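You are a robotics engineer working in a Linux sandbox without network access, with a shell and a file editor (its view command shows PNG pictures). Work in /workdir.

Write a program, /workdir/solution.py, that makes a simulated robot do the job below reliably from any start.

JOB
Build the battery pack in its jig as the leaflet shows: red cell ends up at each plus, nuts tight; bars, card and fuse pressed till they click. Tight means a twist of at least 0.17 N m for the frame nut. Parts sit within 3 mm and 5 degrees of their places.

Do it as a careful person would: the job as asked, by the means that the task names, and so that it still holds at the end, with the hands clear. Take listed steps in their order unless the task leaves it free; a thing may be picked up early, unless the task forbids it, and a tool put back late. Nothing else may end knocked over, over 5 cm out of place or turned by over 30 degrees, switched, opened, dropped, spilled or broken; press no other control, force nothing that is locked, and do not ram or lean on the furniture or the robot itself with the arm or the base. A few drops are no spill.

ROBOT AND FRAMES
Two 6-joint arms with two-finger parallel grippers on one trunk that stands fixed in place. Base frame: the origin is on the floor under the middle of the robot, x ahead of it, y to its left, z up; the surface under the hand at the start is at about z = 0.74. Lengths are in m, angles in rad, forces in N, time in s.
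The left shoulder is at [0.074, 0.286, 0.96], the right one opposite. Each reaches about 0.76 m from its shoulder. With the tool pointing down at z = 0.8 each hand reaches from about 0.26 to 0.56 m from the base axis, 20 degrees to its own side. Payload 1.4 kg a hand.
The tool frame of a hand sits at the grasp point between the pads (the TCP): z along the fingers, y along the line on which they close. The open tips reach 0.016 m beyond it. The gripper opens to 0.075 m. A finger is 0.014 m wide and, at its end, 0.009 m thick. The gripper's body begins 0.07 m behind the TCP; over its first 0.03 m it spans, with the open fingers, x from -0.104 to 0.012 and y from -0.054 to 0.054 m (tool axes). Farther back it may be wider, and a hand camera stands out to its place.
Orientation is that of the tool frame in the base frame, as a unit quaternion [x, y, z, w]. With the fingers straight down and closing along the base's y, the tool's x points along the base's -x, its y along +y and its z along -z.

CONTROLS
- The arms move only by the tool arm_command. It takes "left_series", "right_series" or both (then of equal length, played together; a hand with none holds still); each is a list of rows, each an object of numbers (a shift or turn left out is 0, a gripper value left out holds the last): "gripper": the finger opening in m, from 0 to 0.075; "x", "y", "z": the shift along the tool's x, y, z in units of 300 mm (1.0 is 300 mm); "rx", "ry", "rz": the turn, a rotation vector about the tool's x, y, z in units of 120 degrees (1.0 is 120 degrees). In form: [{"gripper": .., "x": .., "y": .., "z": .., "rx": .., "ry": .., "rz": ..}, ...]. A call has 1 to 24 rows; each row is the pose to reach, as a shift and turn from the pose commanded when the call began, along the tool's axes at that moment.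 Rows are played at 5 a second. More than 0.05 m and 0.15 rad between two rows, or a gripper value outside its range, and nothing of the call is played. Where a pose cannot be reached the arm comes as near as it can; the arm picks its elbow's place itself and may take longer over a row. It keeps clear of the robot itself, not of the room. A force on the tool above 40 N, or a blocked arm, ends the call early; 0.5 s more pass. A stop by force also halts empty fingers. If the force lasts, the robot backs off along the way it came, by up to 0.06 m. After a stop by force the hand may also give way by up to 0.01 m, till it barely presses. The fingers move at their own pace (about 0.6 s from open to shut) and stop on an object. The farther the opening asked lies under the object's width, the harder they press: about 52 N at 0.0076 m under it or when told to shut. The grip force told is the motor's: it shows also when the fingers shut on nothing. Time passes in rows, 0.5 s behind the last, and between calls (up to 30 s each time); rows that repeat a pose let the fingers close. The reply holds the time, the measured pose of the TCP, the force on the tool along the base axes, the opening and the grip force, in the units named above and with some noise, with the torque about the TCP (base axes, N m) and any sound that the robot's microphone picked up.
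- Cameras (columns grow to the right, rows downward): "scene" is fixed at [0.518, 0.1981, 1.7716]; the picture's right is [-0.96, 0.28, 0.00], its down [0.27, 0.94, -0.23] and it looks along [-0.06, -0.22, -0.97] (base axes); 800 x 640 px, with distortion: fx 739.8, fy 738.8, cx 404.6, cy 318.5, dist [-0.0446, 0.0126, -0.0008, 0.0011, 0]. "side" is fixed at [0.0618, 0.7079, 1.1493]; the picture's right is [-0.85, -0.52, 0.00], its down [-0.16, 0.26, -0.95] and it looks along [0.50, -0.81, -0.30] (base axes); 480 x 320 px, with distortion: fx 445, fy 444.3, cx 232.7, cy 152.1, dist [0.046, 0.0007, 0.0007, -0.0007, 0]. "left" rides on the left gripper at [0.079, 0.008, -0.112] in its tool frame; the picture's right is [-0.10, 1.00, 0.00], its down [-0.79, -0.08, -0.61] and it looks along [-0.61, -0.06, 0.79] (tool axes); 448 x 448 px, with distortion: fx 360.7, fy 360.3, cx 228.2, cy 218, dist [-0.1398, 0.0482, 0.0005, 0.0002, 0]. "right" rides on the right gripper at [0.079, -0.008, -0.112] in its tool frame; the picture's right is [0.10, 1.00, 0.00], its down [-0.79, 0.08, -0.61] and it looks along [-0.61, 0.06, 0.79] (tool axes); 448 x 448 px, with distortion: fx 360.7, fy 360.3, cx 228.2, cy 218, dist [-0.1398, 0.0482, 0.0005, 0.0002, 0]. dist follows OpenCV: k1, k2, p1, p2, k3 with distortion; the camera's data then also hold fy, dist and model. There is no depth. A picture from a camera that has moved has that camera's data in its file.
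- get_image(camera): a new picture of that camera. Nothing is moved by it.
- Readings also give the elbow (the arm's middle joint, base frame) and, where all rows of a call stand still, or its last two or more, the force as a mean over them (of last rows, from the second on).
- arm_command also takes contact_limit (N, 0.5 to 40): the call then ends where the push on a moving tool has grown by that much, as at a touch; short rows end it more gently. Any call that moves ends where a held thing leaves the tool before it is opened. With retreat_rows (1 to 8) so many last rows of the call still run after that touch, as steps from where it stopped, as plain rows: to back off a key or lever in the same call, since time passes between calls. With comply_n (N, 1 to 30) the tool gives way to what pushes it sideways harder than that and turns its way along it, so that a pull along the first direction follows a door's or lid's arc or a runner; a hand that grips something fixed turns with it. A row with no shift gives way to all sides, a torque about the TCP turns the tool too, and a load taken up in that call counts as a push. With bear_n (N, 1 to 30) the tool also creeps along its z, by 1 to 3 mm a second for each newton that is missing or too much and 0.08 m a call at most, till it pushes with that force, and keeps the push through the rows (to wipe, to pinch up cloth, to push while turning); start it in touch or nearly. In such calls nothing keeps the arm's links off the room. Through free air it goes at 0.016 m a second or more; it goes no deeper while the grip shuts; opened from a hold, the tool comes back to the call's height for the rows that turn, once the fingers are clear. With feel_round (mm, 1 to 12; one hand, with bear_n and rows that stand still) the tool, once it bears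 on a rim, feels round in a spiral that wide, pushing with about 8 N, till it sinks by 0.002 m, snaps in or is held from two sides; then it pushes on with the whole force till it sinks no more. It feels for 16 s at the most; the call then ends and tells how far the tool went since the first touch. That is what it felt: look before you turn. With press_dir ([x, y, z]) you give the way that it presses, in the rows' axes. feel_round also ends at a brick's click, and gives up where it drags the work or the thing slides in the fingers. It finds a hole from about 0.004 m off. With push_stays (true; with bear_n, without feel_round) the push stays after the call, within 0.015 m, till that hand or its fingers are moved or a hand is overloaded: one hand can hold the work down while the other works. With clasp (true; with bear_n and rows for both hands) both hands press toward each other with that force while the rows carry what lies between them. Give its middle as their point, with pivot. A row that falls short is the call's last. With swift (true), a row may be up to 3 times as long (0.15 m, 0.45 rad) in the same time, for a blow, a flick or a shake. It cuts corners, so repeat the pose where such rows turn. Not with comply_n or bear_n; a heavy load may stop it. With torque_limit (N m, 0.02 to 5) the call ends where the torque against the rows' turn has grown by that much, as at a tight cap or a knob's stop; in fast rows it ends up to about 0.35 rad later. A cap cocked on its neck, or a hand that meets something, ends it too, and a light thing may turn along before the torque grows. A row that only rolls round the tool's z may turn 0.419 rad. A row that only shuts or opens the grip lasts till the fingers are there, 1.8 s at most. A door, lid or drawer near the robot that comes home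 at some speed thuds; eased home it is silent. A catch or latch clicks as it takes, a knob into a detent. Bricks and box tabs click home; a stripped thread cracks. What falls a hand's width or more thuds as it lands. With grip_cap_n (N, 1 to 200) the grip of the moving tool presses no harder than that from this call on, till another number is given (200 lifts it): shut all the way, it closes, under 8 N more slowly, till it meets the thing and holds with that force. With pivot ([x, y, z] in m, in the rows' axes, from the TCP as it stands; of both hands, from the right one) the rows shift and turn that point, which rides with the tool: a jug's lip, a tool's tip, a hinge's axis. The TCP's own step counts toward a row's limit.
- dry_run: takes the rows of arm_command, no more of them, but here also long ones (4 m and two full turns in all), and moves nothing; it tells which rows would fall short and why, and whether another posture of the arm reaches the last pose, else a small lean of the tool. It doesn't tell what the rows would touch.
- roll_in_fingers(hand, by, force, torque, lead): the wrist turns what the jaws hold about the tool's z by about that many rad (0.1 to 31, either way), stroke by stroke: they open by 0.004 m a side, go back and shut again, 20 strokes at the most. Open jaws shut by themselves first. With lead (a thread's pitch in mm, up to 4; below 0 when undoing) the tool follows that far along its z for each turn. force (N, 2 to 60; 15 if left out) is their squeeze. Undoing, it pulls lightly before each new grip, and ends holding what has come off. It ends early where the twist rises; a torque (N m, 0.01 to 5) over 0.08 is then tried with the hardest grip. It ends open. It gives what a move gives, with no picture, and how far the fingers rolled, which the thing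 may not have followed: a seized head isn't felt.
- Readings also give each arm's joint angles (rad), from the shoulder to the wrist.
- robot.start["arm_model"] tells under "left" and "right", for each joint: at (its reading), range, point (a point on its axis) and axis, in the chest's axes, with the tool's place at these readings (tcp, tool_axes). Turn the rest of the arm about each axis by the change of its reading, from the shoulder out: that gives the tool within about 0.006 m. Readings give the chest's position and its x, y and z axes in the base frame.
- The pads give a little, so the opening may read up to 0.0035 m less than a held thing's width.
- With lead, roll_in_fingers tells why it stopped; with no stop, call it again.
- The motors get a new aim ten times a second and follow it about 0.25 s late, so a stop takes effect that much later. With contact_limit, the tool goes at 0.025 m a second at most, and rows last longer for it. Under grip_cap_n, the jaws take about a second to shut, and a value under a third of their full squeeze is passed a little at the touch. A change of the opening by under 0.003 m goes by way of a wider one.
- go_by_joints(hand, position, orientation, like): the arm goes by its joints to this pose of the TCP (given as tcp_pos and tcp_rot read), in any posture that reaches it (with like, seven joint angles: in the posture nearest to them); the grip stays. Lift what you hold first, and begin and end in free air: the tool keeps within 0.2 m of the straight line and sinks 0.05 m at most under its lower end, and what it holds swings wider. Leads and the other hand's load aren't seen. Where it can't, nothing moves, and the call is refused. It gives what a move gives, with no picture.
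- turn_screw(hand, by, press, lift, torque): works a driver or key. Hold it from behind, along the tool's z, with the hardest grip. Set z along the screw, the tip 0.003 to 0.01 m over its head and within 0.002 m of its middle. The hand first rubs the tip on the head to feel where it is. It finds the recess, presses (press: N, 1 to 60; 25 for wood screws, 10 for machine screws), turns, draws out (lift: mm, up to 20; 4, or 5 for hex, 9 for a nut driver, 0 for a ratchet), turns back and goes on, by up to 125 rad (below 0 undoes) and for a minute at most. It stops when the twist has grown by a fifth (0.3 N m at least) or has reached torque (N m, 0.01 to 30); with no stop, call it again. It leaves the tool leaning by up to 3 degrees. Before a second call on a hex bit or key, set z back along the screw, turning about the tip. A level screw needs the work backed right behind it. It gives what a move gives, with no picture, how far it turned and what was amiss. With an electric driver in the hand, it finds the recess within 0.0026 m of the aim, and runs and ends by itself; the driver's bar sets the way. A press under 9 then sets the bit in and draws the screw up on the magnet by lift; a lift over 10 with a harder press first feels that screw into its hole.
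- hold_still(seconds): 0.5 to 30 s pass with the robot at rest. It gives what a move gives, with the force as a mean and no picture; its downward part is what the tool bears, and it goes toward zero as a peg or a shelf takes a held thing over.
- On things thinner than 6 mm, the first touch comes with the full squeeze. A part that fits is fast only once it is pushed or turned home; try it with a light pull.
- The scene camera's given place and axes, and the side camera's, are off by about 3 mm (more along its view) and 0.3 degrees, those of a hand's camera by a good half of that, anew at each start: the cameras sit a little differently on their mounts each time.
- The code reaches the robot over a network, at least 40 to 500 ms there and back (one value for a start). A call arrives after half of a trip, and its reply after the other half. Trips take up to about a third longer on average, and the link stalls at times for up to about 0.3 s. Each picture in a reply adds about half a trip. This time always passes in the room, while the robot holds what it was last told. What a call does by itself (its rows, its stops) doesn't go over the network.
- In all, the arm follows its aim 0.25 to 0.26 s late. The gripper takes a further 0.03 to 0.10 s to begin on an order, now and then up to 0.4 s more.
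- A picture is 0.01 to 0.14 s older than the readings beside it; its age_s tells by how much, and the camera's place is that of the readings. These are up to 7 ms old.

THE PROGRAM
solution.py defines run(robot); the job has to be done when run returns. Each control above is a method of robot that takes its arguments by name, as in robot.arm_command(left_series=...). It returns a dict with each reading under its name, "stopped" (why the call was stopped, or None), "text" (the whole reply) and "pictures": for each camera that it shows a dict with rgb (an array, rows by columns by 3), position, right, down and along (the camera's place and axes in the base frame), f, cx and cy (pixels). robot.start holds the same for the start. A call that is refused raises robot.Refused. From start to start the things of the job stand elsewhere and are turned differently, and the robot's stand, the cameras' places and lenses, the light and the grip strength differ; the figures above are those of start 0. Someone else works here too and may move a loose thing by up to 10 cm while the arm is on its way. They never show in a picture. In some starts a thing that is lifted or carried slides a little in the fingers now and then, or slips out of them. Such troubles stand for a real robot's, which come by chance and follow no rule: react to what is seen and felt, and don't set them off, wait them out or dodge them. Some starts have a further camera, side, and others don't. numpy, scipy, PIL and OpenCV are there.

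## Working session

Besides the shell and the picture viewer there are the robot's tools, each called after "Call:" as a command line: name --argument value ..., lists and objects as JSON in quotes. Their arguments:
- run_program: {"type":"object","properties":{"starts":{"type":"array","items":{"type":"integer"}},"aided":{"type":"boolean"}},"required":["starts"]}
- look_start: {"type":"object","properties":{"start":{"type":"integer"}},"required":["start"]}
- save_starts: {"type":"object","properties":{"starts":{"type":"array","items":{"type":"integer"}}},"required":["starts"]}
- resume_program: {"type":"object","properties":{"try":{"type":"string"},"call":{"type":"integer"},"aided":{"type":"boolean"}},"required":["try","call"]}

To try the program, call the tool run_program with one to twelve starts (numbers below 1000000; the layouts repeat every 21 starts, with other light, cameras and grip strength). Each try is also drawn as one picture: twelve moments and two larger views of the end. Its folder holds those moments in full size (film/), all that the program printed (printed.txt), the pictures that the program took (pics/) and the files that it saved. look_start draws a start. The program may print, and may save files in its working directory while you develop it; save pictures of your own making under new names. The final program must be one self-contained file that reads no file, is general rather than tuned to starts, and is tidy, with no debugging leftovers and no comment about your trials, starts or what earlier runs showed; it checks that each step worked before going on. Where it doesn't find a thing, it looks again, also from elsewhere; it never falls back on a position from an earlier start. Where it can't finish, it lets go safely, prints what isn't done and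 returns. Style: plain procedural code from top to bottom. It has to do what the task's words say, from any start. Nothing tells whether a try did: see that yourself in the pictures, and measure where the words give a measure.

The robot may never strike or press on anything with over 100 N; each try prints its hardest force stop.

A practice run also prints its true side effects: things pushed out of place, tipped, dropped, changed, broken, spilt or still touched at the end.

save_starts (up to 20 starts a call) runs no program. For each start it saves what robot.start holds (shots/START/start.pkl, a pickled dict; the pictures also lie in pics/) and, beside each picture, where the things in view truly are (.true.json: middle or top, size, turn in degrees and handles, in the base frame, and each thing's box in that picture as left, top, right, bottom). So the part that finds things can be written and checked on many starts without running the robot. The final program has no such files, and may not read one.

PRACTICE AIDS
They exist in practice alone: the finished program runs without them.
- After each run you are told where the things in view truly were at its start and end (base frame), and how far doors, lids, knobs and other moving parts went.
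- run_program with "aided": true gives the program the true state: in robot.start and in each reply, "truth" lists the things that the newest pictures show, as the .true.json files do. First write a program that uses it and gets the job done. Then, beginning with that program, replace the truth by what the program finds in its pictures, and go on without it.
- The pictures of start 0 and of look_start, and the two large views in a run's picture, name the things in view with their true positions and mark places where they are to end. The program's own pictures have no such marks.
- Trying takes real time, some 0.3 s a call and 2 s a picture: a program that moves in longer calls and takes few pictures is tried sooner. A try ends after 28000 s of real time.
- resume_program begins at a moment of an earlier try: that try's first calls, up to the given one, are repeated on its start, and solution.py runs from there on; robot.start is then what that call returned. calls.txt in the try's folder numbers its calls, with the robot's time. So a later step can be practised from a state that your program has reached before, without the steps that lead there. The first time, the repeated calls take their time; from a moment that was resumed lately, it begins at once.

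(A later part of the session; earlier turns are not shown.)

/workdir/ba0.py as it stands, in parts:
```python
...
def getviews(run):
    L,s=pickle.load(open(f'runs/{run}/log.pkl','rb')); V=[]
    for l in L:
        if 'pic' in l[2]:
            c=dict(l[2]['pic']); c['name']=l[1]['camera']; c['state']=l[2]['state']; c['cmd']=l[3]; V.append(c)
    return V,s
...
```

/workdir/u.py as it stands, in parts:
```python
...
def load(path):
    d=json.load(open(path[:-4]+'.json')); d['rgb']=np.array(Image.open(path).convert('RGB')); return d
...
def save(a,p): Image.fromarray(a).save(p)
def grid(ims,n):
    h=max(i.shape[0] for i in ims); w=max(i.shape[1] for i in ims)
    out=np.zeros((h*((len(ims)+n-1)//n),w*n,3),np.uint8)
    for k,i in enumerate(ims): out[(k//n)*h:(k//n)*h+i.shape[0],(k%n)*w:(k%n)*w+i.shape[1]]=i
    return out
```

```bash
cd /workdir; cat fit.py mod.py ba0.py ba1.py k3.py
```

```text
import numpy as np, cv2
from kin import *
from u import load,save,grid
def campose(c):
    u,_,vt=np.linalg.svd(np.array([c['right'],c['down'],c['along']]).T)
    return T(u@vt,c['position'])
def inv(M): return T(M[:3,:3].T,-M[:3,:3].T@M[:3,3])
def ap(M,P): return P@M[:3,:3].T+M[:3,3]
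def pix(c,q):
    z=np.maximum(q[...,2],1e-3)
    x=q[...,0]/z; y=q[...,1]/z
    k1,k2,p1,p2,k3=c['dist']
    r2=np.minimum(x*x+y*y,3); s=1+k1*r2+k2*r2*r2+k3*r2**3
    return np.stack([c['f']*(x*s+2*p1*x*y+p2*(r2+2*x*x))+c['cx'],c['fy']*(y*s+p1*(r2+2*y*y)+2*p2*x*y)+c['cy']],-1)
def outline(prims,eye,nom=None,step=3.0):
    """edge samples in mm; nom fixes sample counts"""
    P=[];D=[];V=[];I=[]
    def line(a,b,vis,L,k):
        n=max(2,int(L/step)); t=((np.arange(n)+.5)/n)[:,None]; a=np.array(a,float); b=np.array(b,float)
        P.append(a+t*(b-a)); D.append(np.tile((b-a)/np.linalg.norm(b-a),(n,1))); V.append(np.full(n,bool(vis))); I.append(np.full(n,k))
    def circ(x,y,r,z,r0,k,vis):
        n=max(10,int(6.28*r0/step*1.5)); a=(np.arange(n)+.5)*2*np.pi/n; c,s=np.cos(a),np.sin(a)
        p=np.c_[x+r*c,y+r*s,np.full(n,z)]
        P.append(p); D.append(np.c_[-s,c,0*s]); V.append(vis|(((eye[0]-p[:,0])*c+(eye[1]-p[:,1])*s>0)&(vis is not None))); I.append(np.full(n,k))
    for k,(p,p0) in enumerate(zip(prims,nom or prims)):
        kind=p[0]
        if kind in('box','top'):
            b=np.array(p[1:7],float).reshape(3,2); b0=np.array(p0[1:7],float).reshape(3,2)
            f=np.c_[eye<b[:,0],eye>b[:,1]]
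            for ax in range(3):
                u,v=(ax+1)%3,(ax+2)%3
                for i in(0,1):
                    for j in(0,1):
                        a=np.zeros(3); a[u]=b[u,i]; a[v]=b[v,j]; e=a.copy(); a[ax]=b[ax,0]; e[ax]=b[ax,1]
                        if kind=='top' and (ax==2 or a[2]==b[2,0]): continue
                        line(a,e,f[u,i] or f[v,j],b0[ax,1]-b0[ax,0],k)
        elif kind=='rect':
            x0,x1,y0,y1,z=p[1:]
            for a,b,L in(((x0,y0),(x1,y0),p0[2]-p0[1]),((x1,y0),(x1,y1),p0[4]-p0[3]),((x1,y1),(x0,y1),p0[2]-p0[1]),((x0,y1),(x0,y0),p0[4]-p0[3])):
                line(a+(z,),b+(z,),eye[2]>z,L,k)
        elif kind=='ring': circ(*p[1:5],p0[3],k,np.bool_(eye[2]>p[4]))
        elif kind=='cyl':
            x,y,r,z0,z1=p[1:]
            circ(x,y,r,z1,p0[3],k,np.bool_(eye[2]>z1)); circ(x,y,r,z0,p0[3],k,np.bool_(eye[2]<z0))
            d=np.hypot(eye[0]-x,eye[1]-y); a=np.arctan2(eye[1]-y,eye[0]-x); h=np.arccos(min(1,r/d))
            for s in(-h,h): line((x+r*np.cos(a+s),y+r*np.sin(a+s),z0),(x+r*np.cos(a+s),y+r*np.sin(a+s),z1),d>1.5*r,p0[5]-p0[4],k)
    return np.vstack(P),np.vstack(D),np.concatenate(V),np.concatenate(I)
def hidden(prims,eye,P,shrink=0.3):
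    d=P-eye; out=np.zeros(len(P),bool); d=np.where(np.abs(d)<1e-9,1e-9,d)
    for p in prims:
        if p[0] in('box','top','solid'):
            b=np.array(p[1:7],float).reshape(3,2)+[shrink,-shrink]
            t0=(b[:,0]-eye)/d; t1=(b[:,1]-eye)/d
            out|=np.maximum(np.minimum(t0,t1).max(1),0)<np.minimum(np.maximum(t0,t1).min(1),1)
        elif p[0]=='cyl':
            x,y,r,z0,z1=p[1:]; e=eye[:2]-(x,y)
            a=(d[:,:2]**2).sum(1); b=d[:,:2]@e; s=np.sqrt(np.maximum(b*b-a*(e@e-(r-shrink)**2),0))
            t0=(z0+shrink-eye[2])/d[:,2]; t1=(z1-shrink-eye[2])/d[:,2]
            out|=np.maximum(np.maximum((-b-s)/a,np.minimum(t0,t1)),0)<np.minimum(np.minimum((-b+s)/a,np.maximum(t0,t1)),1)
    return out
def samp(im,uv):
    uv=uv.astype(np.float32); sh=uv.shape[:-1]; uv=uv.reshape(-1,sh[-1],2)
    o=cv2.remap(im,uv[...,0],uv[...,1],cv2.INTER_LINEAR,borderMode=cv2.BORDER_REPLICATE)
    return o.reshape(sh+im.shape[2:])
def grads(rgb):
    g=cv2.GaussianBlur(rgb.astype(np.float32),(0,0),0.6)
    return cv2.Sobel(g,cv2.CV_32F,1,0,ksize=1)/2,cv2.Sobel(g,cv2.CV_32F,0,1,ksize=1)/2
def search(G,uv,n,reach,thr=4):
    s=np.arange(-reach-1,reach+1.01,0.5); t=np.c_[-n[:,1],n[:,0]]; g=0
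    for o in(-1,0,1):
        q=uv[:,None]+n[:,None]*s[None,:,None]+o*t[:,None]
        g=g+samp(G[0],q)*n[:,None,None,0]+samp(G[1],q)*n[:,None,None,1]
    m=np.linalg.norm(g/3,axis=2)
    pk=(m[:,1:-1]>=m[:,:-2])&(m[:,1:-1]>m[:,2:])&(m[:,1:-1]>thr)
    sc=pk*np.minimum(m[:,1:-1],30)**.5*np.exp(-.5*(s[1:-1]/reach*1.5)**2)
    i=sc.argmax(1)+1; r=np.arange(len(uv))
    a,b,c=m[r,i-1],m[r,i],m[r,i+1]
    return s[i]+0.25*(a-c)/np.minimum(a-2*b+c,-1e-6),sc.max(1)>0
import numpy as np
D0=dict(jx=44,jy=143,jz=10,jsx=39,jsy=138,jsr=2.5,jix=29,jiy=122.5,jw=8,jl=85,jh=16,jex=37,
 hx=28,hy=122,hz=20,hpx=12,hpr=9.5,hp=22,hty=107,htr=6,htz=68,hsr=3,hsz=98,hcx=-18,hcw=1.5,hcy0=-66,hcy1=-4,hfx=-18,hfw=1.5,hfy0=42,hfy1=58,hfl=4.5,hmx=-3,
 fx=15,fy=121,fz=10,fr=5.5,fer=4,fp=22,fty=107,fcx=10,fcg=2,
 rx=50,ry=100,rz=20,rsx=44,rsy=94,rhx=27.5,rhp=50,rhr=10,
 kx=50,ky=40,kz=20,ksx=44,ksy=34,kfx=30,kfw=2,kfy=8,kfl=4.5,
 cr=9,cz=65,cdr=4,
 bx=8.5,by=20,bY=42,bz0=6,bz1=16,nr=12,nz=12,nh=4,
 ux=10,uy=14,uz=10,ubl=12,uby=8,ubw=3.5,ubz=5,
 dx=1,dy=30,dz=36)
def models(d):
    g=type('g',(),d); m={}
    m['jig']=[('box',-g.jx,g.jx,-g.jy,g.jy,0,g.jz)]+[('ring',a*g.jsx,b*g.jsy,g.jsr,g.jz+.5) for a in(-1,1) for b in(-1,1)]
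    for b in(-1,1):
        m['jig'].append(('top',-g.jex,g.jex,*sorted((b*g.jiy,b*(g.jiy+g.jw))),g.jz,g.jh))
        for a in(-1,1): m['jig'].append(('top',*sorted((a*g.jix,a*(g.jix+g.jw))),*sorted((b*g.jl,b*g.jiy)),g.jz,g.jh))
    m['holder']=[('box',-g.hx,g.hx,-g.hy,g.hy,0,g.hz)]+[('ring',g.hpx,(i-3.5)*g.hp,g.hpr,g.hz) for i in range(8)]
    for b in(-1,1): m['holder']+=[('cyl',g.hpx,b*g.hty,g.htr,g.hz,g.htz),('cyl',g.hpx,b*g.hty,g.hsr,g.htz,g.hsz)]
    m['holder']+=[('rect',g.hcx-g.hcw,g.hcx+g.hcw,g.hcy0,g.hcy1,g.hz)]+[('rect',g.hfx-g.hfw,g.hfx+g.hfw,y-g.hfl,y+g.hfl,g.hz) for y in(g.hfy0,g.hfy1)]
    m['frame']=[('box',-g.fx,g.fx,-g.fy,g.fy,0,g.fz)]+[('ring',0,(i-3.5)*g.fp,g.fr,g.fz) for i in range(8)]+[('ring',0,b*g.fty,g.fer,g.fz) for b in(-1,1)]
    for a in(-1,1):
        for y0,y1 in((-88,-44),(-44,44),(44,88)): m['frame'].append(('rect',*sorted((a*g.fcx,a*g.fx)),y0+g.fcg,y1-g.fcg,g.fz))
    m['rack']=[('box',-g.rx,g.rx,-g.ry,g.ry,0,g.rz)]+[('ring',a*g.rsx,b*g.rsy,g.jsr,g.rz+.5) for a in(-1,1) for b in(-1,1)]+[('ring',a*g.rhx,(i-1.5)*g.rhp,g.rhr,g.rz) for a in(-1,1) for i in range(4)]
    m['krack']=[('box',-g.kx,g.kx,-g.ky,g.ky,0,g.kz)]+[('ring',a*g.ksx,b*g.ksy,g.jsr,g.kz+.5) for a in(-1,1) for b in(-1,1)]+[('rect',g.kfx-g.kfw,g.kfx+g.kfw,b*g.kfy-g.kfl,b*g.kfy+g.kfl,g.kz) for b in(-1,1)]
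    m['cell']=[('cyl',0,0,g.cr,0,g.cz)]
    m['plus']=[('cyl',0,0,g.cr,0,g.cz),('ring',0,0,g.cdr,g.cz+.3)]
    m['bar']=[('box',-g.bx,g.bx,-g.by,g.by,g.bz0,g.bz1)]
    m['long']=[('box',-g.bx,g.bx,-g.bY,g.bY,g.bz0,g.bz1)]
    m['nut']=[('cyl',0,0,g.nr,0,g.nz),('ring',0,0,g.nh,g.nz)]
    m['fuse']=[('box',-g.ux,g.ux,-g.uy,g.uy,0,g.uz)]+[('rect',g.ux,g.ux+g.ubl,b*g.uby-g.ubw,b*g.uby+g.ubw,g.ubz) for b in(-1,1)]
    m['card']=[('box',-g.dx,g.dx,-g.dy,g.dy,0,g.dz)]
    return m
from fit import *
from mod import *
import pickle,glob
from u import ortho
# initial object poses for start 2: kind,x,y,z,yaw
O=[['jig',375,63,0,0],['holder',488,237,0,-2.2],['frame',580,224,0,-5.1],['rack',528.5,-63,0,0],['krack',529.5,-216.5,0,0],['card',504,-216.5,10,0],
['plus',503,68,0,0],['plus',368,-143,0,0],['plus',634,-124,0,0],['plus',556,-38,2,0],['cell',556,12,2,0],['cell',556,-138,2,0],['cell',501,-38,2,0],['cell',501,-88,2,0],
['bar',382,268,0,-12],['bar',313,-159,0,-12],['long',385,-235,0,-20],['nut',417,323,0,0],['nut',328,252,0,0],['fuse',432,-230,0,8]]
def opose(o,z0): return T(rv([0,0,np.radians(o[4])]),np.array([o[1],o[2],o[3]+z0])/1e3)
def handmask(rgb):
    return np.zeros(rgb.shape[:2],bool)
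def view(c,C,M,O,poses,nom=None,step=3):
    out=[]
    eyes=[ap(inv(p),C[:3,3])*1e3 for p in poses]
    for k,o in enumerate(O):
        P,D,V,I=outline(M[o[0]],eyes[k],nom and nom[o[0]],step)
        W=ap(poses[k],P/1e3); q=ap(inv(C),W); uv=pix(c,q)
        h,w=c['rgb'].shape[:2]
        V&=(q[:,2]>0.03)&(uv[:,0]>3)&(uv[:,0]<w-4)&(uv[:,1]>3)&(uv[:,1]<h-4)&(np.hypot(q[:,0],q[:,1])<1.2*q[:,2])
        if 'mask' in c: V&=samp(c['mask'],uv[None])[0]==0
        if not V.any(): out.append(None); continue
        idx=np.where(V)[0]
        for j,o2 in enumerate(O):
            idx=idx[~hidden(M[o2[0]],eyes[j],ap(inv(poses[j]),W[idx])*1e3)]
        if not len(idx): out.append(None); continue
        t=pix(c,ap(inv(C),ap(poses[k],(P[idx]+.1*D[idx])/1e3)))-uv[idx]
        L=np.linalg.norm(t,axis=1); n=np.c_[t[:,1],-t[:,0]]/L[:,None]
        out.append(dict(idx=idx,uv=uv[idx],n=n,W=W[idx],I=I[idx],L=L*10*step))
    return out
def draw(c,vs,s=2):
    im=cv2.resize(c['rgb'],None,fx=s,fy=s,interpolation=cv2.INTER_CUBIC)
    for v in vs:
        if v:
            for p in v['uv']: cv2.circle(im,tuple(np.round(((p+.5)*s-.5)*16).astype(int)),10,(255,0,255),-1,cv2.LINE_AA,4)
    return im
def getviews(run):
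    L,s=pickle.load(open(f'runs/{run}/log.pkl','rb')); V=[]
    for l in L:
        if 'pic' in l[2]:
            c=dict(l[2]['pic']); c['name']=l[1]['camera']; c['state']=l[2]['state']; c['cmd']=l[3]; V.append(c)
    return V,s
if __name__=='__main__':
    V=getviews('004_start2')[0]+getviews('005_start2')[0]
    for h in('left','right'):
        med=np.max([c['rgb'].max(2) for c in V if c['name']==h],0)
        sd=np.std([c['rgb'].astype(float).mean(2) for c in V if c['name']==h],0)
        m=(sd<22).astype(np.uint8); m=cv2.morphologyEx(m,cv2.MORPH_OPEN,np.ones((3,3))); m[335:]=1
        m=cv2.dilate(m,np.ones((11,11)))*255; np.save(f'v/mask_{h}.npy',m)
    M=models(D0); poses=[opose(o,740) for o in O]
    ims=[]
    for i in(0,4,12,15):
        c=V[i]; c['mask']=np.load(f"v/mask_{c['name']}.npy"); ims.append(draw(c,view(c,campose(c),M,O,poses))[:700])
    save(grid(ims,2),'v/a.png')
from ba0 import *
import sys
def omaps(G,blur):
    out=[]
    for k in range(8):
        a=k*np.pi/8; m=np.linalg.norm(G[0]*np.cos(a)+G[1]*np.sin(a),axis=2); o=np.linalg.norm(-G[0]*np.sin(a)+G[1]*np.cos(a),axis=2)
        m=np.maximum(m-0.7*o,0); m=m/(m+12)
        out.append(cv2.GaussianBlur(m,(0,0),blur)-cv2.GaussianBlur(m,(0,0),blur*4))
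    return np.array(out)
def coarse(c,C,vs,rng=6):
    vs=[v for v in vs if v]
    W=np.vstack([v['W'] for v in vs]); n=np.vstack([v['n'] for v in vs])
    s=np.random.default_rng(0).permutation(len(W))[:500]; W=W[s]; n=n[s]
    om=omaps(c['G'],2.0)*(cv2.dilate(c['mask'],np.ones((1,1)))==0); b=np.round(np.arctan2(n[:,1],n[:,0])/np.pi*8).astype(int)%8
    q=ap(inv(C),W); best=(-1e9,)
    g=np.radians(np.arange(-rng,rng+.01,.5))
    for rz in np.radians(np.arange(-4,4.1,1)):
        w=np.array([(a,bb,rz) for a in g for bb in g]); R=Rot.from_rotvec(w).as_matrix()
        uv=np.clip(np.round(pix(c,q[None]@R)).astype(int),0,447)
        sc=om[b[None],uv[...,1],uv[...,0]].sum(1); i=sc.argmax()
        if sc[i]>best[0]: best=(sc[i],w[i])
    return C@T(rv(best[1]),[0,0,0])
def jaccam(c,q,n):
    A=np.stack([((pix(c,q+e*1e-5)-pix(c,q))*n).sum(1)/1e-5 for e in np.eye(3)],1)
    return A
def refine(c,C,C0,M,O,poses,reaches):
    for reach in reaches:
        vs=[v for v in view(c,C,M,O,poses) if v]
        W=np.vstack([v['W'] for v in vs]); n=np.vstack([v['n'] for v in vs]); uv=np.vstack([v['uv'] for v in vs])
        d,ok=search(c['G'],uv,n,reach); q=ap(inv(C),W); A=jaccam(c,q,n); Jm=np.c_[-A,np.cross(A,q)]
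        x=np.zeros(6); e=np.r_[(inv(C0)@C)[:3,3],lg((inv(C0)@C)[:3,:3])]; pr=1/np.array([.01]*3+[.1]*3)**2*20
        for it in range(6):
            w=ok/(1+((d-Jm@x)/(reach/3))**2)
            x=np.linalg.solve(Jm.T@(Jm*w[:,None])+np.diag(pr),Jm.T@(w*d)-pr*e)
        C=C@T(rv(x[3:]),x[:3])
    return C,np.mean(ok&(np.abs(d)<1)),len(d)
def bundle(V,O,D,z0,free,reach,sig,fixobj=()):
    M=models(D); poses=[opose(o,z0) for o in O]; Mn=models(D0)
    nv,no,nd=len(V),len(O),len(free); N=6*nv+4*no+nd+1
    blocks=[]; dM=[models({**D,k:D[k]+0.01}) for k in free]
    for i,c in enumerate(V):
        C=c['C']; vs=view(c,C,M,O,poses,Mn)
        for k,v in enumerate(vs):
            if not v: continue
            d,ok=search(c['G'],v['uv'],v['n'],reach); q=ap(inv(C),v['W']); A=jaccam(c,q,v['n']); Aw=A@C[:3,:3].T
            cols=list(range(6*i,6*i+6))+list(range(6*nv+4*k,6*nv+4*k+4))+[N-1]
            Jm=[-A,np.cross(A,q),Aw/1e3,np.radians(np.cross(v['W']-poses[k][:3,3],Aw)[:,2:]),Aw[:,2:]/1e3]
            eye=ap(inv(poses[k]),C[:3,3])*1e3; kind=O[k][0]; P0=outline(M[kind],eye,Mn[kind])[0][v['idx']]
            for j,m2 in enumerate(dM):
                if m2[kind]!=M[kind]:
                    dP=(outline(m2[kind],eye,Mn[kind])[0][v['idx']]-P0)/0.01/1e3@poses[k][:3,:3].T
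                    Jm.append((dP*Aw).sum(1)[:,None]); cols.append(6*nv+4*no+j)
            blocks.append((np.array(cols),np.hstack(Jm),d,ok*np.minimum(v['L']/2,1)))
    x=np.zeros(N)
    for it in range(5):
        H=np.zeros((N,N)); g=np.zeros(N)
        for cols,Jm,d,ok in blocks:
            w=ok/(1+((d-Jm@x[cols])/sig)**2)**1.5
            H[np.ix_(cols,cols)]+=Jm.T@(Jm*w[:,None]); g[cols]+=Jm.T@(w*d)
        for i,c in enumerate(V):
            E=inv(campose(c))@c['C']; e=np.r_[E[:3,3],lg(E[:3,:3])]
            pr=1/np.array([.02]*3+[.1]*3)**2 if c['name'] not in('scene','side') else 1/np.array([.0003]*3+[.0005]*3)**2
            s=slice(6*i,6*i+6); H[s,s]+=np.diag(pr); g[s]-=pr*e
        for k,o in enumerate(O):
            s=6*nv+4*k; H[s,s]+=.01; H[s+1,s+1]+=.01; H[s+2,s+2]+=1e6 if o[3]==0 else .1; H[s+3,s+3]+=.1 if o[0] not in('cell','plus','nut') else 1e6
        for j in range(nd+1): H[-1-j,-1-j]+=.3
        x=np.linalg.solve(H,g)
    for i,c in enumerate(V): c['C']=c['C']@T(rv(x[6*i+3:6*i+6]),x[6*i:6*i+3])
    for k,o in enumerate(O):
        for j in range(4):
            if j!=2 or o[3]!=0: o[1+j]+=x[6*nv+4*k+j]
    for j,k in enumerate(free): D[k]+=x[6*nv+4*no+j]
    r=np.concatenate([(d-Jm@x[cols])[ok>0] for cols,Jm,d,ok in blocks])
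    print('reach',reach,'med',np.median(np.abs(r)).round(3),'z0',round(z0+x[-1],2),flush=True)
    return z0+x[-1]
if __name__=='__main__':
    V=getviews('004_start2')[0]+getviews('005_start2')[0]
    M=models(D0); poses=[opose(o,740) for o in O]; keep=[]
    for i,c in enumerate(V):
        c['G']=grads(c['rgb']); C0=campose(c)
        if c['name']=='scene':
            c['C']=C0
            if i<30: keep.append(c)
            continue
        c['mask']=np.load(f"v/mask_{c['name']}.npy")
        vs=view(c,C0,M,O,poses)
        if sum(len(v['idx']) for v in vs if v)<250: continue
        C=coarse(c,C0,vs); C,f,n=refine(c,C,C0,M,O,poses,[8,6,4,3,3]); c['C']=C; c['i']=i
        print(i,c['name'],round(f,2),n,((C[:3,3]-C0[:3,3])*1e3).round(1),np.degrees(lg(C[:3,:3]@C0[:3,:3].T)).round(1),flush=True)
        if f>0.2: keep.append(c)
    D=dict(D0); z0=740
    free=[k for k in D if k not in('hmx','dz','bz0')]
    for reach in(8,7,6,5,4,4,3,3): z0=bundle(keep,O,D,z0,free,reach,reach/3)
    print({k:round(float(v),2) for k,v in D.items()})
    for c in keep: del c['G']
    pickle.dump((keep,O,D,z0),open('v/ba.pkl','wb'))
    M=models(D); poses=[opose(o,z0) for o in O]; K={c.get('i'):c for c in keep}
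    save(grid([draw(K[i],view(K[i],K[i]['C'],M,O,poses))[:700] for i in(3,26,14,15)],2),'v/a.png')
from ba0 import *
from scipy.optimize import least_squares
np.set_printoptions(linewidth=200,suppress=True)
V,O,D,z0=pickle.load(open('v/ba2.pkl','rb'))
m=pickle.load(open('shots/2/start.pkl','rb'))['arm_model']
def X6(x): return T(rv(x[3:]),x[:3])
for h in('left','right'):
  data=[]
  for c in V:
    if c['name']!=h or c['i'] in(20,38,40): continue
    r=c['state']; Tr=tcp(r,h); X=inv(Tr)@campose(c); q=np.array(r[h+'_joint angles'])[J]; F,ax,pt=fk(m[h],q)
    com=[(pt[1]+pt[2])/2,(pt[2]+pt[3])/2,F[:3,3]-F[:3,2]*.14]; ms=[1.4,1.2,1.2]
    tau=np.array([sum(ms[k]*np.cross(com[k]-pt[j],[0,0,-9.8])@ax[j] for k in range(min(max(j-1,0),2),3)) for j in range(6)])
    data.append((q,F,Tr,X,c['C'],tau))
  for name,on in(('joints',[1,0,0,0,0]),('+base',[1,1,0,0,0]),('+mount',[1,1,1,0,0]),('+sag',[1,1,1,1,0]),('+gain',[1,1,1,0,1]),('all',[1,1,1,1,1])):
    def res(x,pr=True):
        x=x.reshape(5,6); y=x*np.array(on)[:,None]; out=[]
        for q,F,Tr,X,C,tau in data:
            E=X6(y[1])@fk(m[h],q+y[0]+y[3]*tau+y[4]*(q-[.4,.6,1.5,.9,1.57,0]))[0]@inv(F)@Tr@X6(y[2])
            Tt=C@inv(X); out.append(np.r_[(Tt[:3,3]-E[:3,3])*1e3,lg(Tt[:3,:3]@E[:3,:3].T)*200])
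        if not pr: return np.array(out)
        return np.r_[np.ravel(out),(x/np.array([[.1]*6,[.005]*3+[.01]*3,[.002]*3+[.005]*3,[.01]*6,[.02]*6])).ravel()*.5]
    s=least_squares(res,np.zeros(30),loss='soft_l1',x_scale=.01); r=res(s.x,False)
    print(h,name,'rms mm',r[:,:3].std(0).round(2),'deg',np.degrees(r[:,3:].std(0)/200).round(2))
    if name in('+mount','+sag','all'): print((s.x.reshape(5,6)*1e3).round(1))
```

View /workdir/start0/pics/000_scene.png

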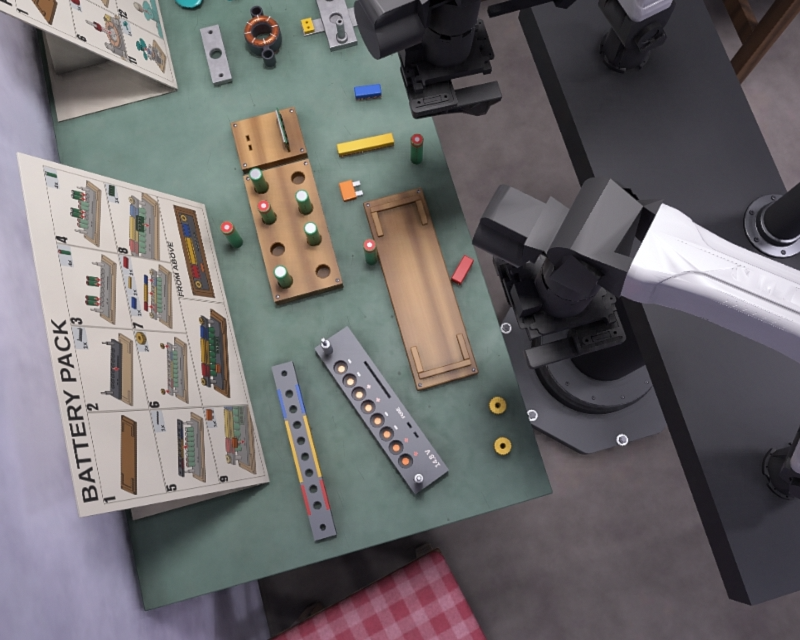

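```bash
cd /workdir; cat e5.py; python -c "
from ba0 import *
V,s=getviews('008_start0')
print([c['name'] for c in V])
print(s.keys())
print(s['arm_model']['left'])
print(s['arm_model']['right'])
print({k:v for k,v in V[1].items() if k not in('rgb','state','cmd')})
save(grid([c['rgb'] for c in V if c['name']!='scene'][:9],3),'v/a.png')
"; ls v | head -100
```

```text
def run(robot):
    init(robot)
    park={'left':T(down(50),[.2,.52,.98]),'right':T(down(-50),[.2,-.52,.98])}
    for h in park: go(h,park[h])
    pic('scene')
    for h,s in(('left',1),('right',-1)):
        for p,y,pi,g in [([.36,.1,.96],-20,0,.075),([.42,.08,.90],-80,20,.05),([.47,.2,.885],0,10,.03),([.40,.12,.88],50,0,.075),([.42,.0,.88],-40,25,.015)]:
            go(h,T(down(y*s,pi),[p[0],p[1]*s-(.05 if s<0 else 0),p[2]]),grip=g); pic(h)
        go(h,park[h],grip=.075)
    done()
['scene', 'left', 'left', 'left', 'left', 'left', 'right', 'right', 'right', 'right', 'right']
dict_keys(['stopped', 'text', 'time', 'left_tcp_pos', 'left_tcp_rot', 'left_wrist_force', 'left_moment', 'left_finger_gap', 'left_grasp_force', 'left_joint angles', 'left_elbow', 'right_tcp_pos', 'right_tcp_rot', 'right_wrist_force', 'right_moment', 'right_finger_gap', 'right_grasp_force', 'right_joint angles', 'right_elbow', 'chest position', 'chest axes', 'pictures', 'arm_model'])
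{'at': [0.784, 0.33039, 0.0, 1.42122, 1.38614, 1.57464, 0.78034], 'range': [[-2.58309, 3.01942], [-1.53589, 2.05949], [0.0, 0.0], [0.03491, 3.05433], [-1.53589, 1.53589], [0.03491, 3.10669], [-2.05949, 2.05949]], 'point': [[0.06, 0.3, -0.0409], [0.0741, 0.2859, 0.0], [0.0741, 0.2859, 0.0], [0.1348, 0.2254, 0.2497], [0.3131, 0.0476, 0.2647], [0.3412, 0.0195, 0.1908], [0.3135, 0.0474, 0.1554]], 'axis': [[0.0, 0.0, -1.0], [0.7062, 0.7081, 0.0], [0.0, 0.0, 0.0], [0.7062, 0.7081, 0.0], [0.7062, 0.7081, 0.0], [0.7081, -0.7062, 0.0038], [-0.0054, -0.0001, 1.0]], 'slides': [False, False, False, False, False, False, False], 'tcp': [0.2702, 0.0476, 0.0242], 'tool_axes': [[-1.0, 0.0038, -0.0054], [0.0038, 1.0, 0.0001], [0.0054, 0.0001, -1.0]]}
{'at': [0.18169, 0.09652, 0.0, 1.7078, 1.33657, 1.56678, 0.17715], 'range': [[-2.58309, 3.01942], [-1.53589, 2.05949], [0.0, 0.0], [0.03491, 3.05433], [-1.53589, 1.53589], [0.03491, 3.10669], [-2.05949, 2.05949]], 'point': [[0.06, -0.3, -0.0409], [0.0797, -0.2964, 0.0], [0.0797, -0.2964, 0.0], [0.1047, -0.2918, 0.2628], [0.3528, -0.2462, 0.2644], [0.3917, -0.239, 0.1904], [0.3528, -0.246, 0.1551]], 'axis': [[0.0, 0.0, 1.0], [-0.1808, 0.9835, 0.0], [0.0, 0.0, 0.0], [-0.1808, 0.9835, 0.0], [-0.1808, 0.9835, 0.0], [-0.9835, -0.1808, -0.0006], [-0.0001, 0.0041, -1.0]], 'slides': [False, False, False, False, False, False, False], 'tcp': [0.3088, -0.2457, 0.0241], 'tool_axes': [[-1.0, -0.0046, 0.0001], [-0.0046, 1.0, 0.0041], [-0.0001, 0.0041, -1.0]]}
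{'position': array([0.2857, 0.1349, 1.0717]), 'right': array([ 0.4287,  0.9034, -0.004 ]), 'down': array([ 0.7132, -0.3358,  0.6154]), 'along': array([ 0.5545, -0.2667, -0.7883]), 'f': 360.7, 'cx': 228.2, 'cy': 218.0, 'fy': 360.3, 'dist': array([-0.1398,  0.0482,  0.0005,  0.0002,  0.    ]), 'model': 'radial', 'age_s': 0.022, 'name': 'left'}
a.png
b.png
ba.pkl
ba2.pkl
leaf.png
mask_left.npy
mask_right.npy
o1.png
o2.png
sc0.png
sc1.png
sc2.png
sc3.png
sc4.png
```

View /workdir/v/a.png

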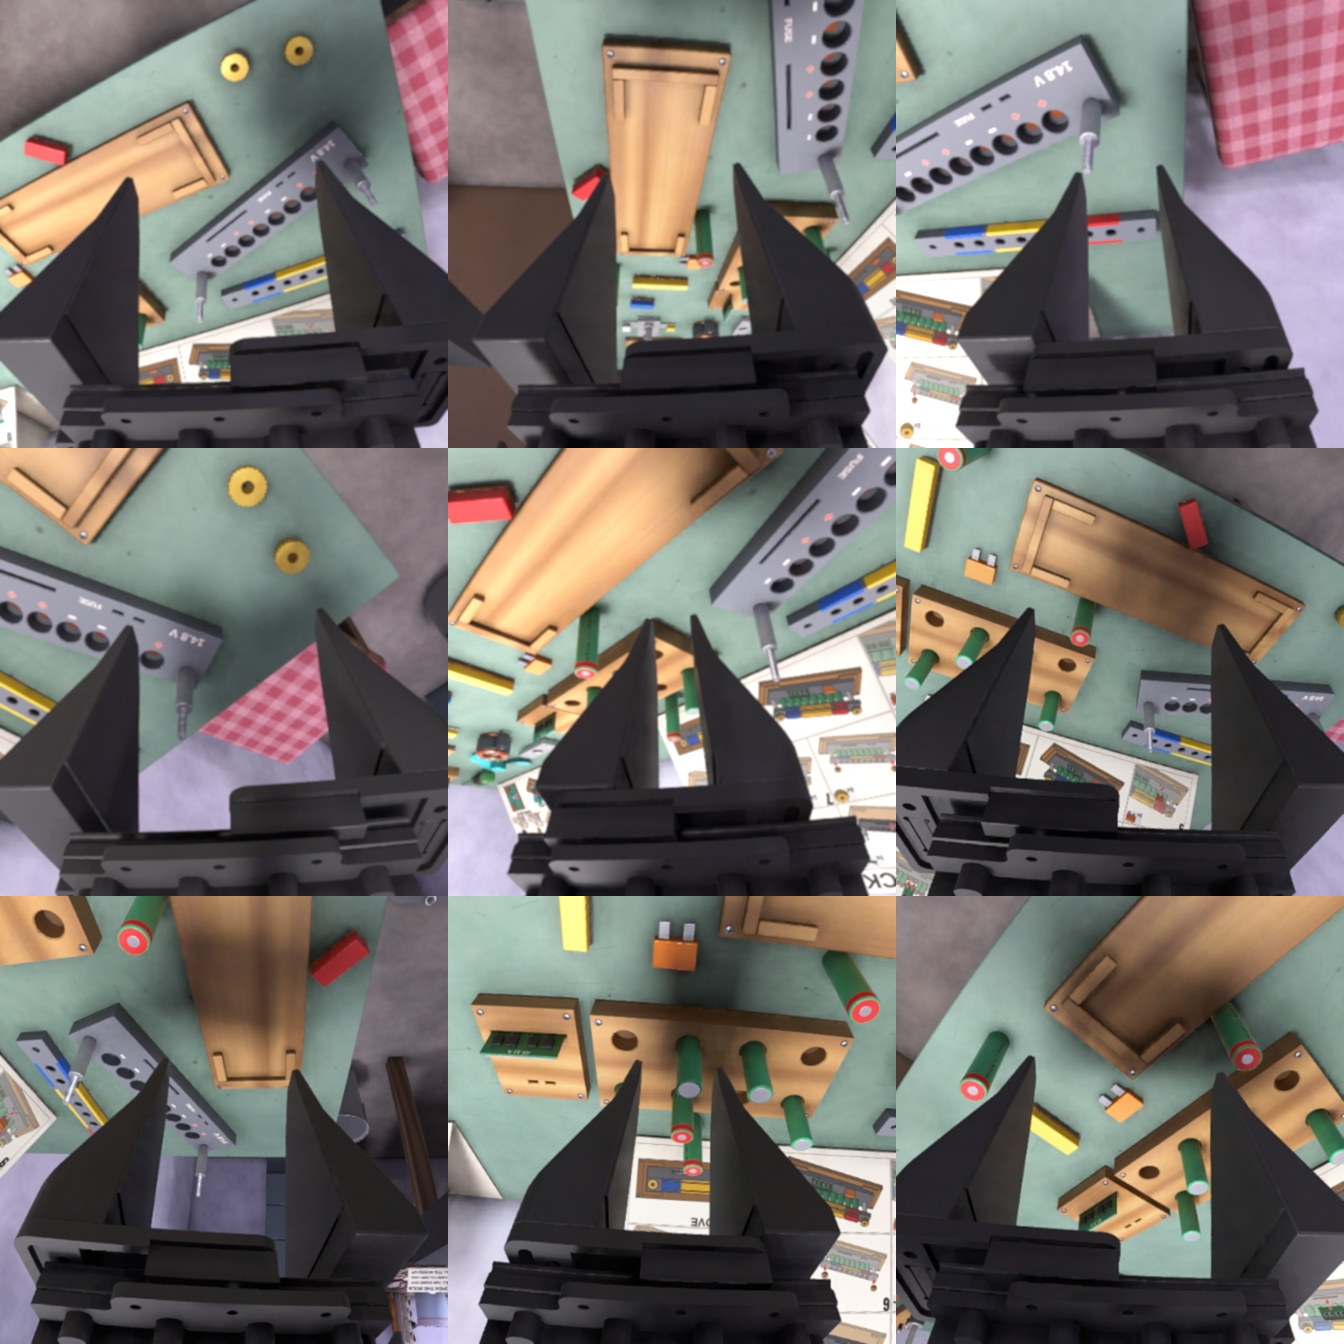

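View /workdir/v/leaf.png

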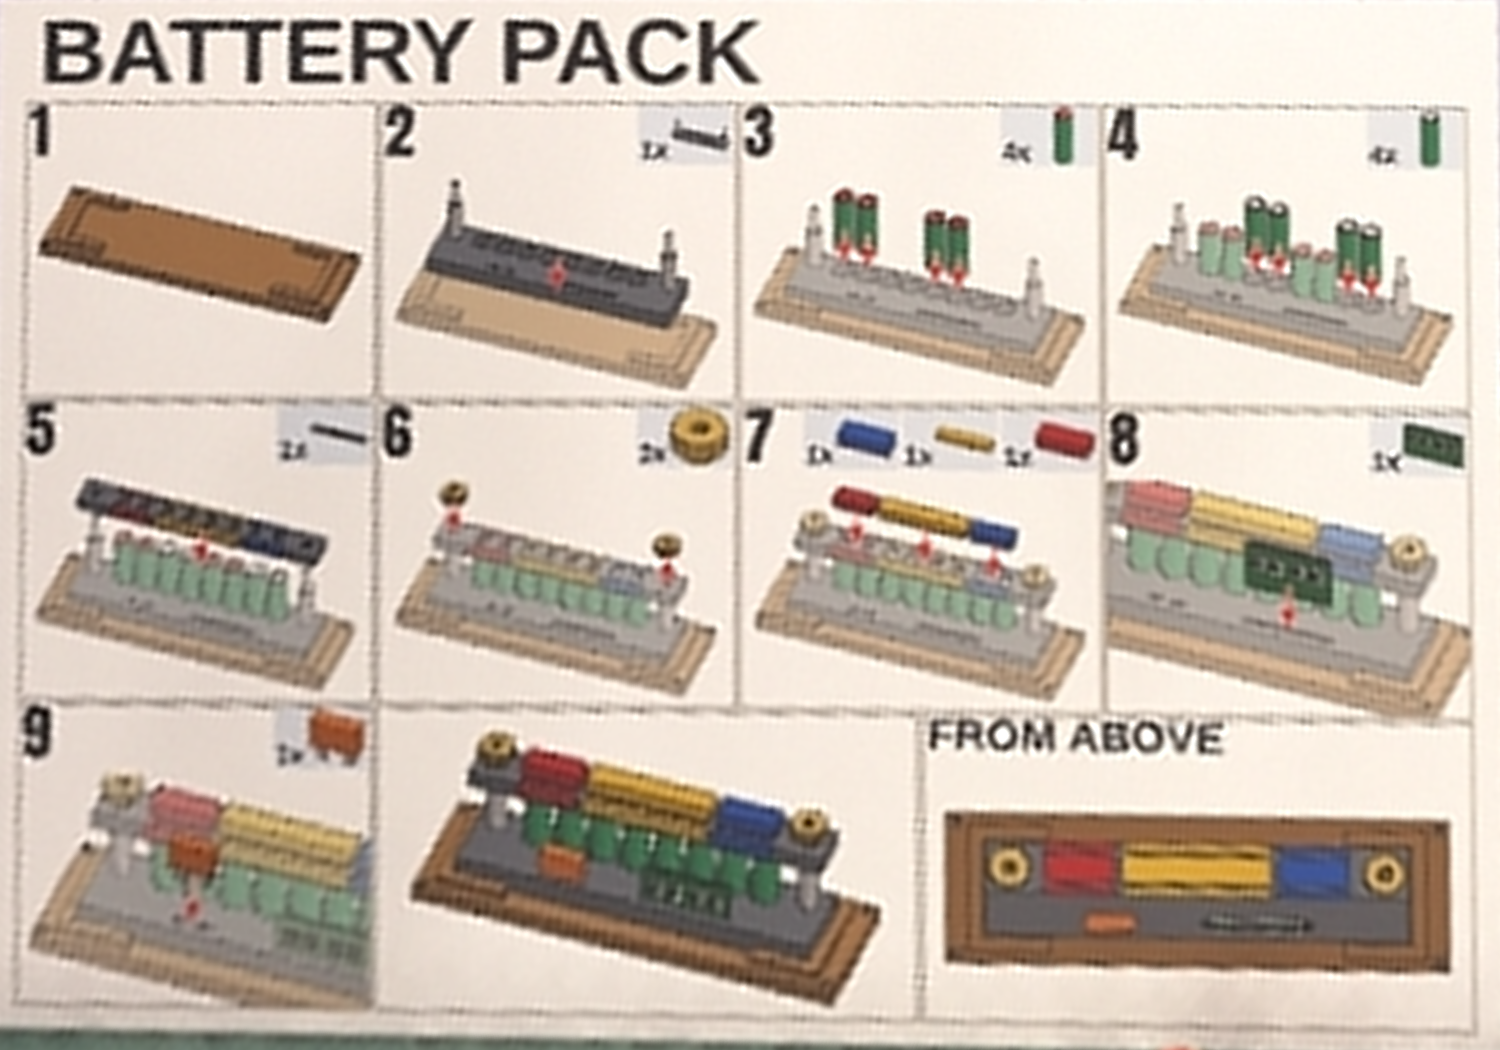

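```bash
cd /workdir; cat g2.py; cat runs/008_start0/calls.txt | head -30; python -c "
import pickle
L,s=pickle.load(open('runs/008_start0/log.pkl','rb'))
print(L[0][2]['text']); print(s['text'])
"
```

```text
from ba0 import *
from u import ray
np.set_printoptions(linewidth=200,suppress=True)
V,s=getviews('006_start2')
save(grid([(255*(c['rgb']/255.)**.7).astype(np.uint8) for c in V],3),'v/a.png')
X=inv(tcp(V[0]['state'],'left'))@campose(V[0]); print(X)
def curves(c):
    g=cv2.GaussianBlur(c['rgb'].astype(np.float32).max(2),(0,0),.6); out={k:[] for k in range(4)}
    for v in range(158,335):
        r=g[v]; dark=r<85; runs=[]; u=0
        while u<448:
            if dark[u]:
                a=u
                while u<448 and dark[u]: u+=1
                runs.append((a,u-1))
            u+=1
        gap=c['state']['left_finger_gap']
        for f,sgn in enumerate((-1,1)):
            uc=pix(c,ap(inv(X),np.array([0,sgn*(gap/2+.003),.008])))[0]
            rr=[x for x in runs if x[0]-4<=uc+sgn*max(0,v-185)*.1<=x[1]+4 and x[1]-x[0]>2]
            if not rr: continue
            for e,(u0,d) in enumerate(((rr[0][0],-1),(rr[0][1],1))):
                if not 4<u0<443: continue
                p=np.abs(np.gradient(r[u0-4:u0+5])); i=p[1:-1].argmax()+1
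                out[2*f+e].append((u0-4+i+.5*(p[i-1]-p[i+1])/(p[i-1]-2*p[i]+p[i+1]-1e-6),v))
    return out
C=[curves(c) for c in V[:4]]
for k in range(4):
    sgn=-1 if k<2 else 1; rows=[]
    for c,cv in zip(V,C):
        cc=dict(c,position=X[:3,3],right=X[:3,0],down=X[:3,1],along=X[:3,2]); d=ray(cc,np.array(cv[k]))
        rows.append((np.degrees(np.arctan2(-d[:,0],d[:,2])),d[:,1]/np.hypot(d[:,0],d[:,2]),c['state']['left_finger_gap']*500))
    print('curve',k)
    for a in(31,32,33,34,35,37,39,41,43,45,48,51,54):
        t=np.array([np.median(r[1][np.abs(r[0]-a)<.25]) if (np.abs(r[0]-a)<.25).any() else np.nan for r in rows]); g=np.array([r[2]*sgn for r in rows]); ok=~np.isnan(t)
        if ok.sum()<3: continue
        p=np.polyfit(g[ok],t[ok],1); rho=1/p[0]; y=X[1,3]*1e3+p[1]*rho
        print(a,np.round([X[0,3]*1e3-rho*np.sin(np.radians(a)),y,X[2,3]*1e3+rho*np.cos(np.radians(a))],1),round(np.abs(np.polyval(p,g[ok])-t[ok]).max()*360,1))
1 3.2 s arm_command
2 5.8 s arm_command
3 6.2 s get_image
4 9.9 s arm_command
5 10.4 s get_image
6 13.4 s arm_command
7 13.9 s get_image
8 17.3 s arm_command
9 17.8 s get_image
10 20.4 s arm_command
11 20.8 s get_image
12 24.6 s arm_command
13 25.1 s get_image
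14 29.2 s arm_command
15 32.4 s arm_command
16 32.9 s get_image
17 36.0 s arm_command
18 36.5 s get_image
19 39.9 s arm_command
20 40.4 s get_image
21 43.0 s arm_command
22 43.5 s get_image
23 47.4 s arm_command
24 47.9 s get_image
25 51.9 s arm_command
time: 3.2
left_tcp_pos: [0.1989, 0.5217, 0.9814]
left_tcp_rot: [-0.423, 0.906, 0.003, 0.0]
left_wrist_force: [-1.1, -1.9, -1.5]
left_moment: [-0.01, -0.03, 0.04]
left_finger_gap: 0.0748
left_grasp_force: 0.0
left_joint angles: [-0.986, 0.124, 0.0, 1.688, 1.328, 1.576, -0.113]
left_elbow: [0.09, 0.3431, 1.2213]
right_tcp_pos: [0.3088, -0.2458, 0.984]
right_tcp_rot: [-0.003, 1.0, 0.002, 0.0]
right_wrist_force: [0.5, -0.4, -0.7]
right_moment: [-0.01, 0.0, 0.02]
right_finger_gap: 0.0752
right_grasp_force: 0.0
right_joint angles: [0.182, 0.096, 0.0, 1.709, 1.337, 1.567, 0.176]
right_elbow: [0.1044, -0.2923, 1.2234]
left joints allow a turn about the tool's z of: [1.92, -2.269]
chest position: [-0.0, 0.0, 0.96]
chest axes: [[1.0, 0.0, 0.0], [0.0, 1.0, 0.0], [0.0, 0.0, 1.0]]
time: 0.0
left_tcp_pos: [0.2702, 0.0475, 0.9842]
left_tcp_rot: [0.002, 1.0, 0.0, 0.003]
left_wrist_force: [-0.4, -0.1, -0.5]
left_moment: [0.0, -0.05, 0.0]
left_finger_gap: 0.0748
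left_grasp_force: 0.0
left_joint angles: [0.784, 0.33, 0.0, 1.421, 1.386, 1.574, 0.78]
left_elbow: [0.1335, 0.2236, 1.2081]
right_tcp_pos: [0.3088, -0.2458, 0.984]
right_tcp_rot: [-0.003, 1.0, 0.002, 0.0]
right_wrist_force: [-0.6, -0.1, -0.6]
right_moment: [0.01, 0.0, 0.0]
right_finger_gap: 0.0752
right_grasp_force: 0.2
right_joint angles: [0.182, 0.096, 0.0, 1.709, 1.337, 1.567, 0.178]
right_elbow: [0.1044, -0.2923, 1.2234]
chest position: [-0.0, 0.0, 0.96]
chest axes: [[1.0, 0.0, 0.0], [0.0, 1.0, 0.0], [0.0, 0.0, 1.0]]
```

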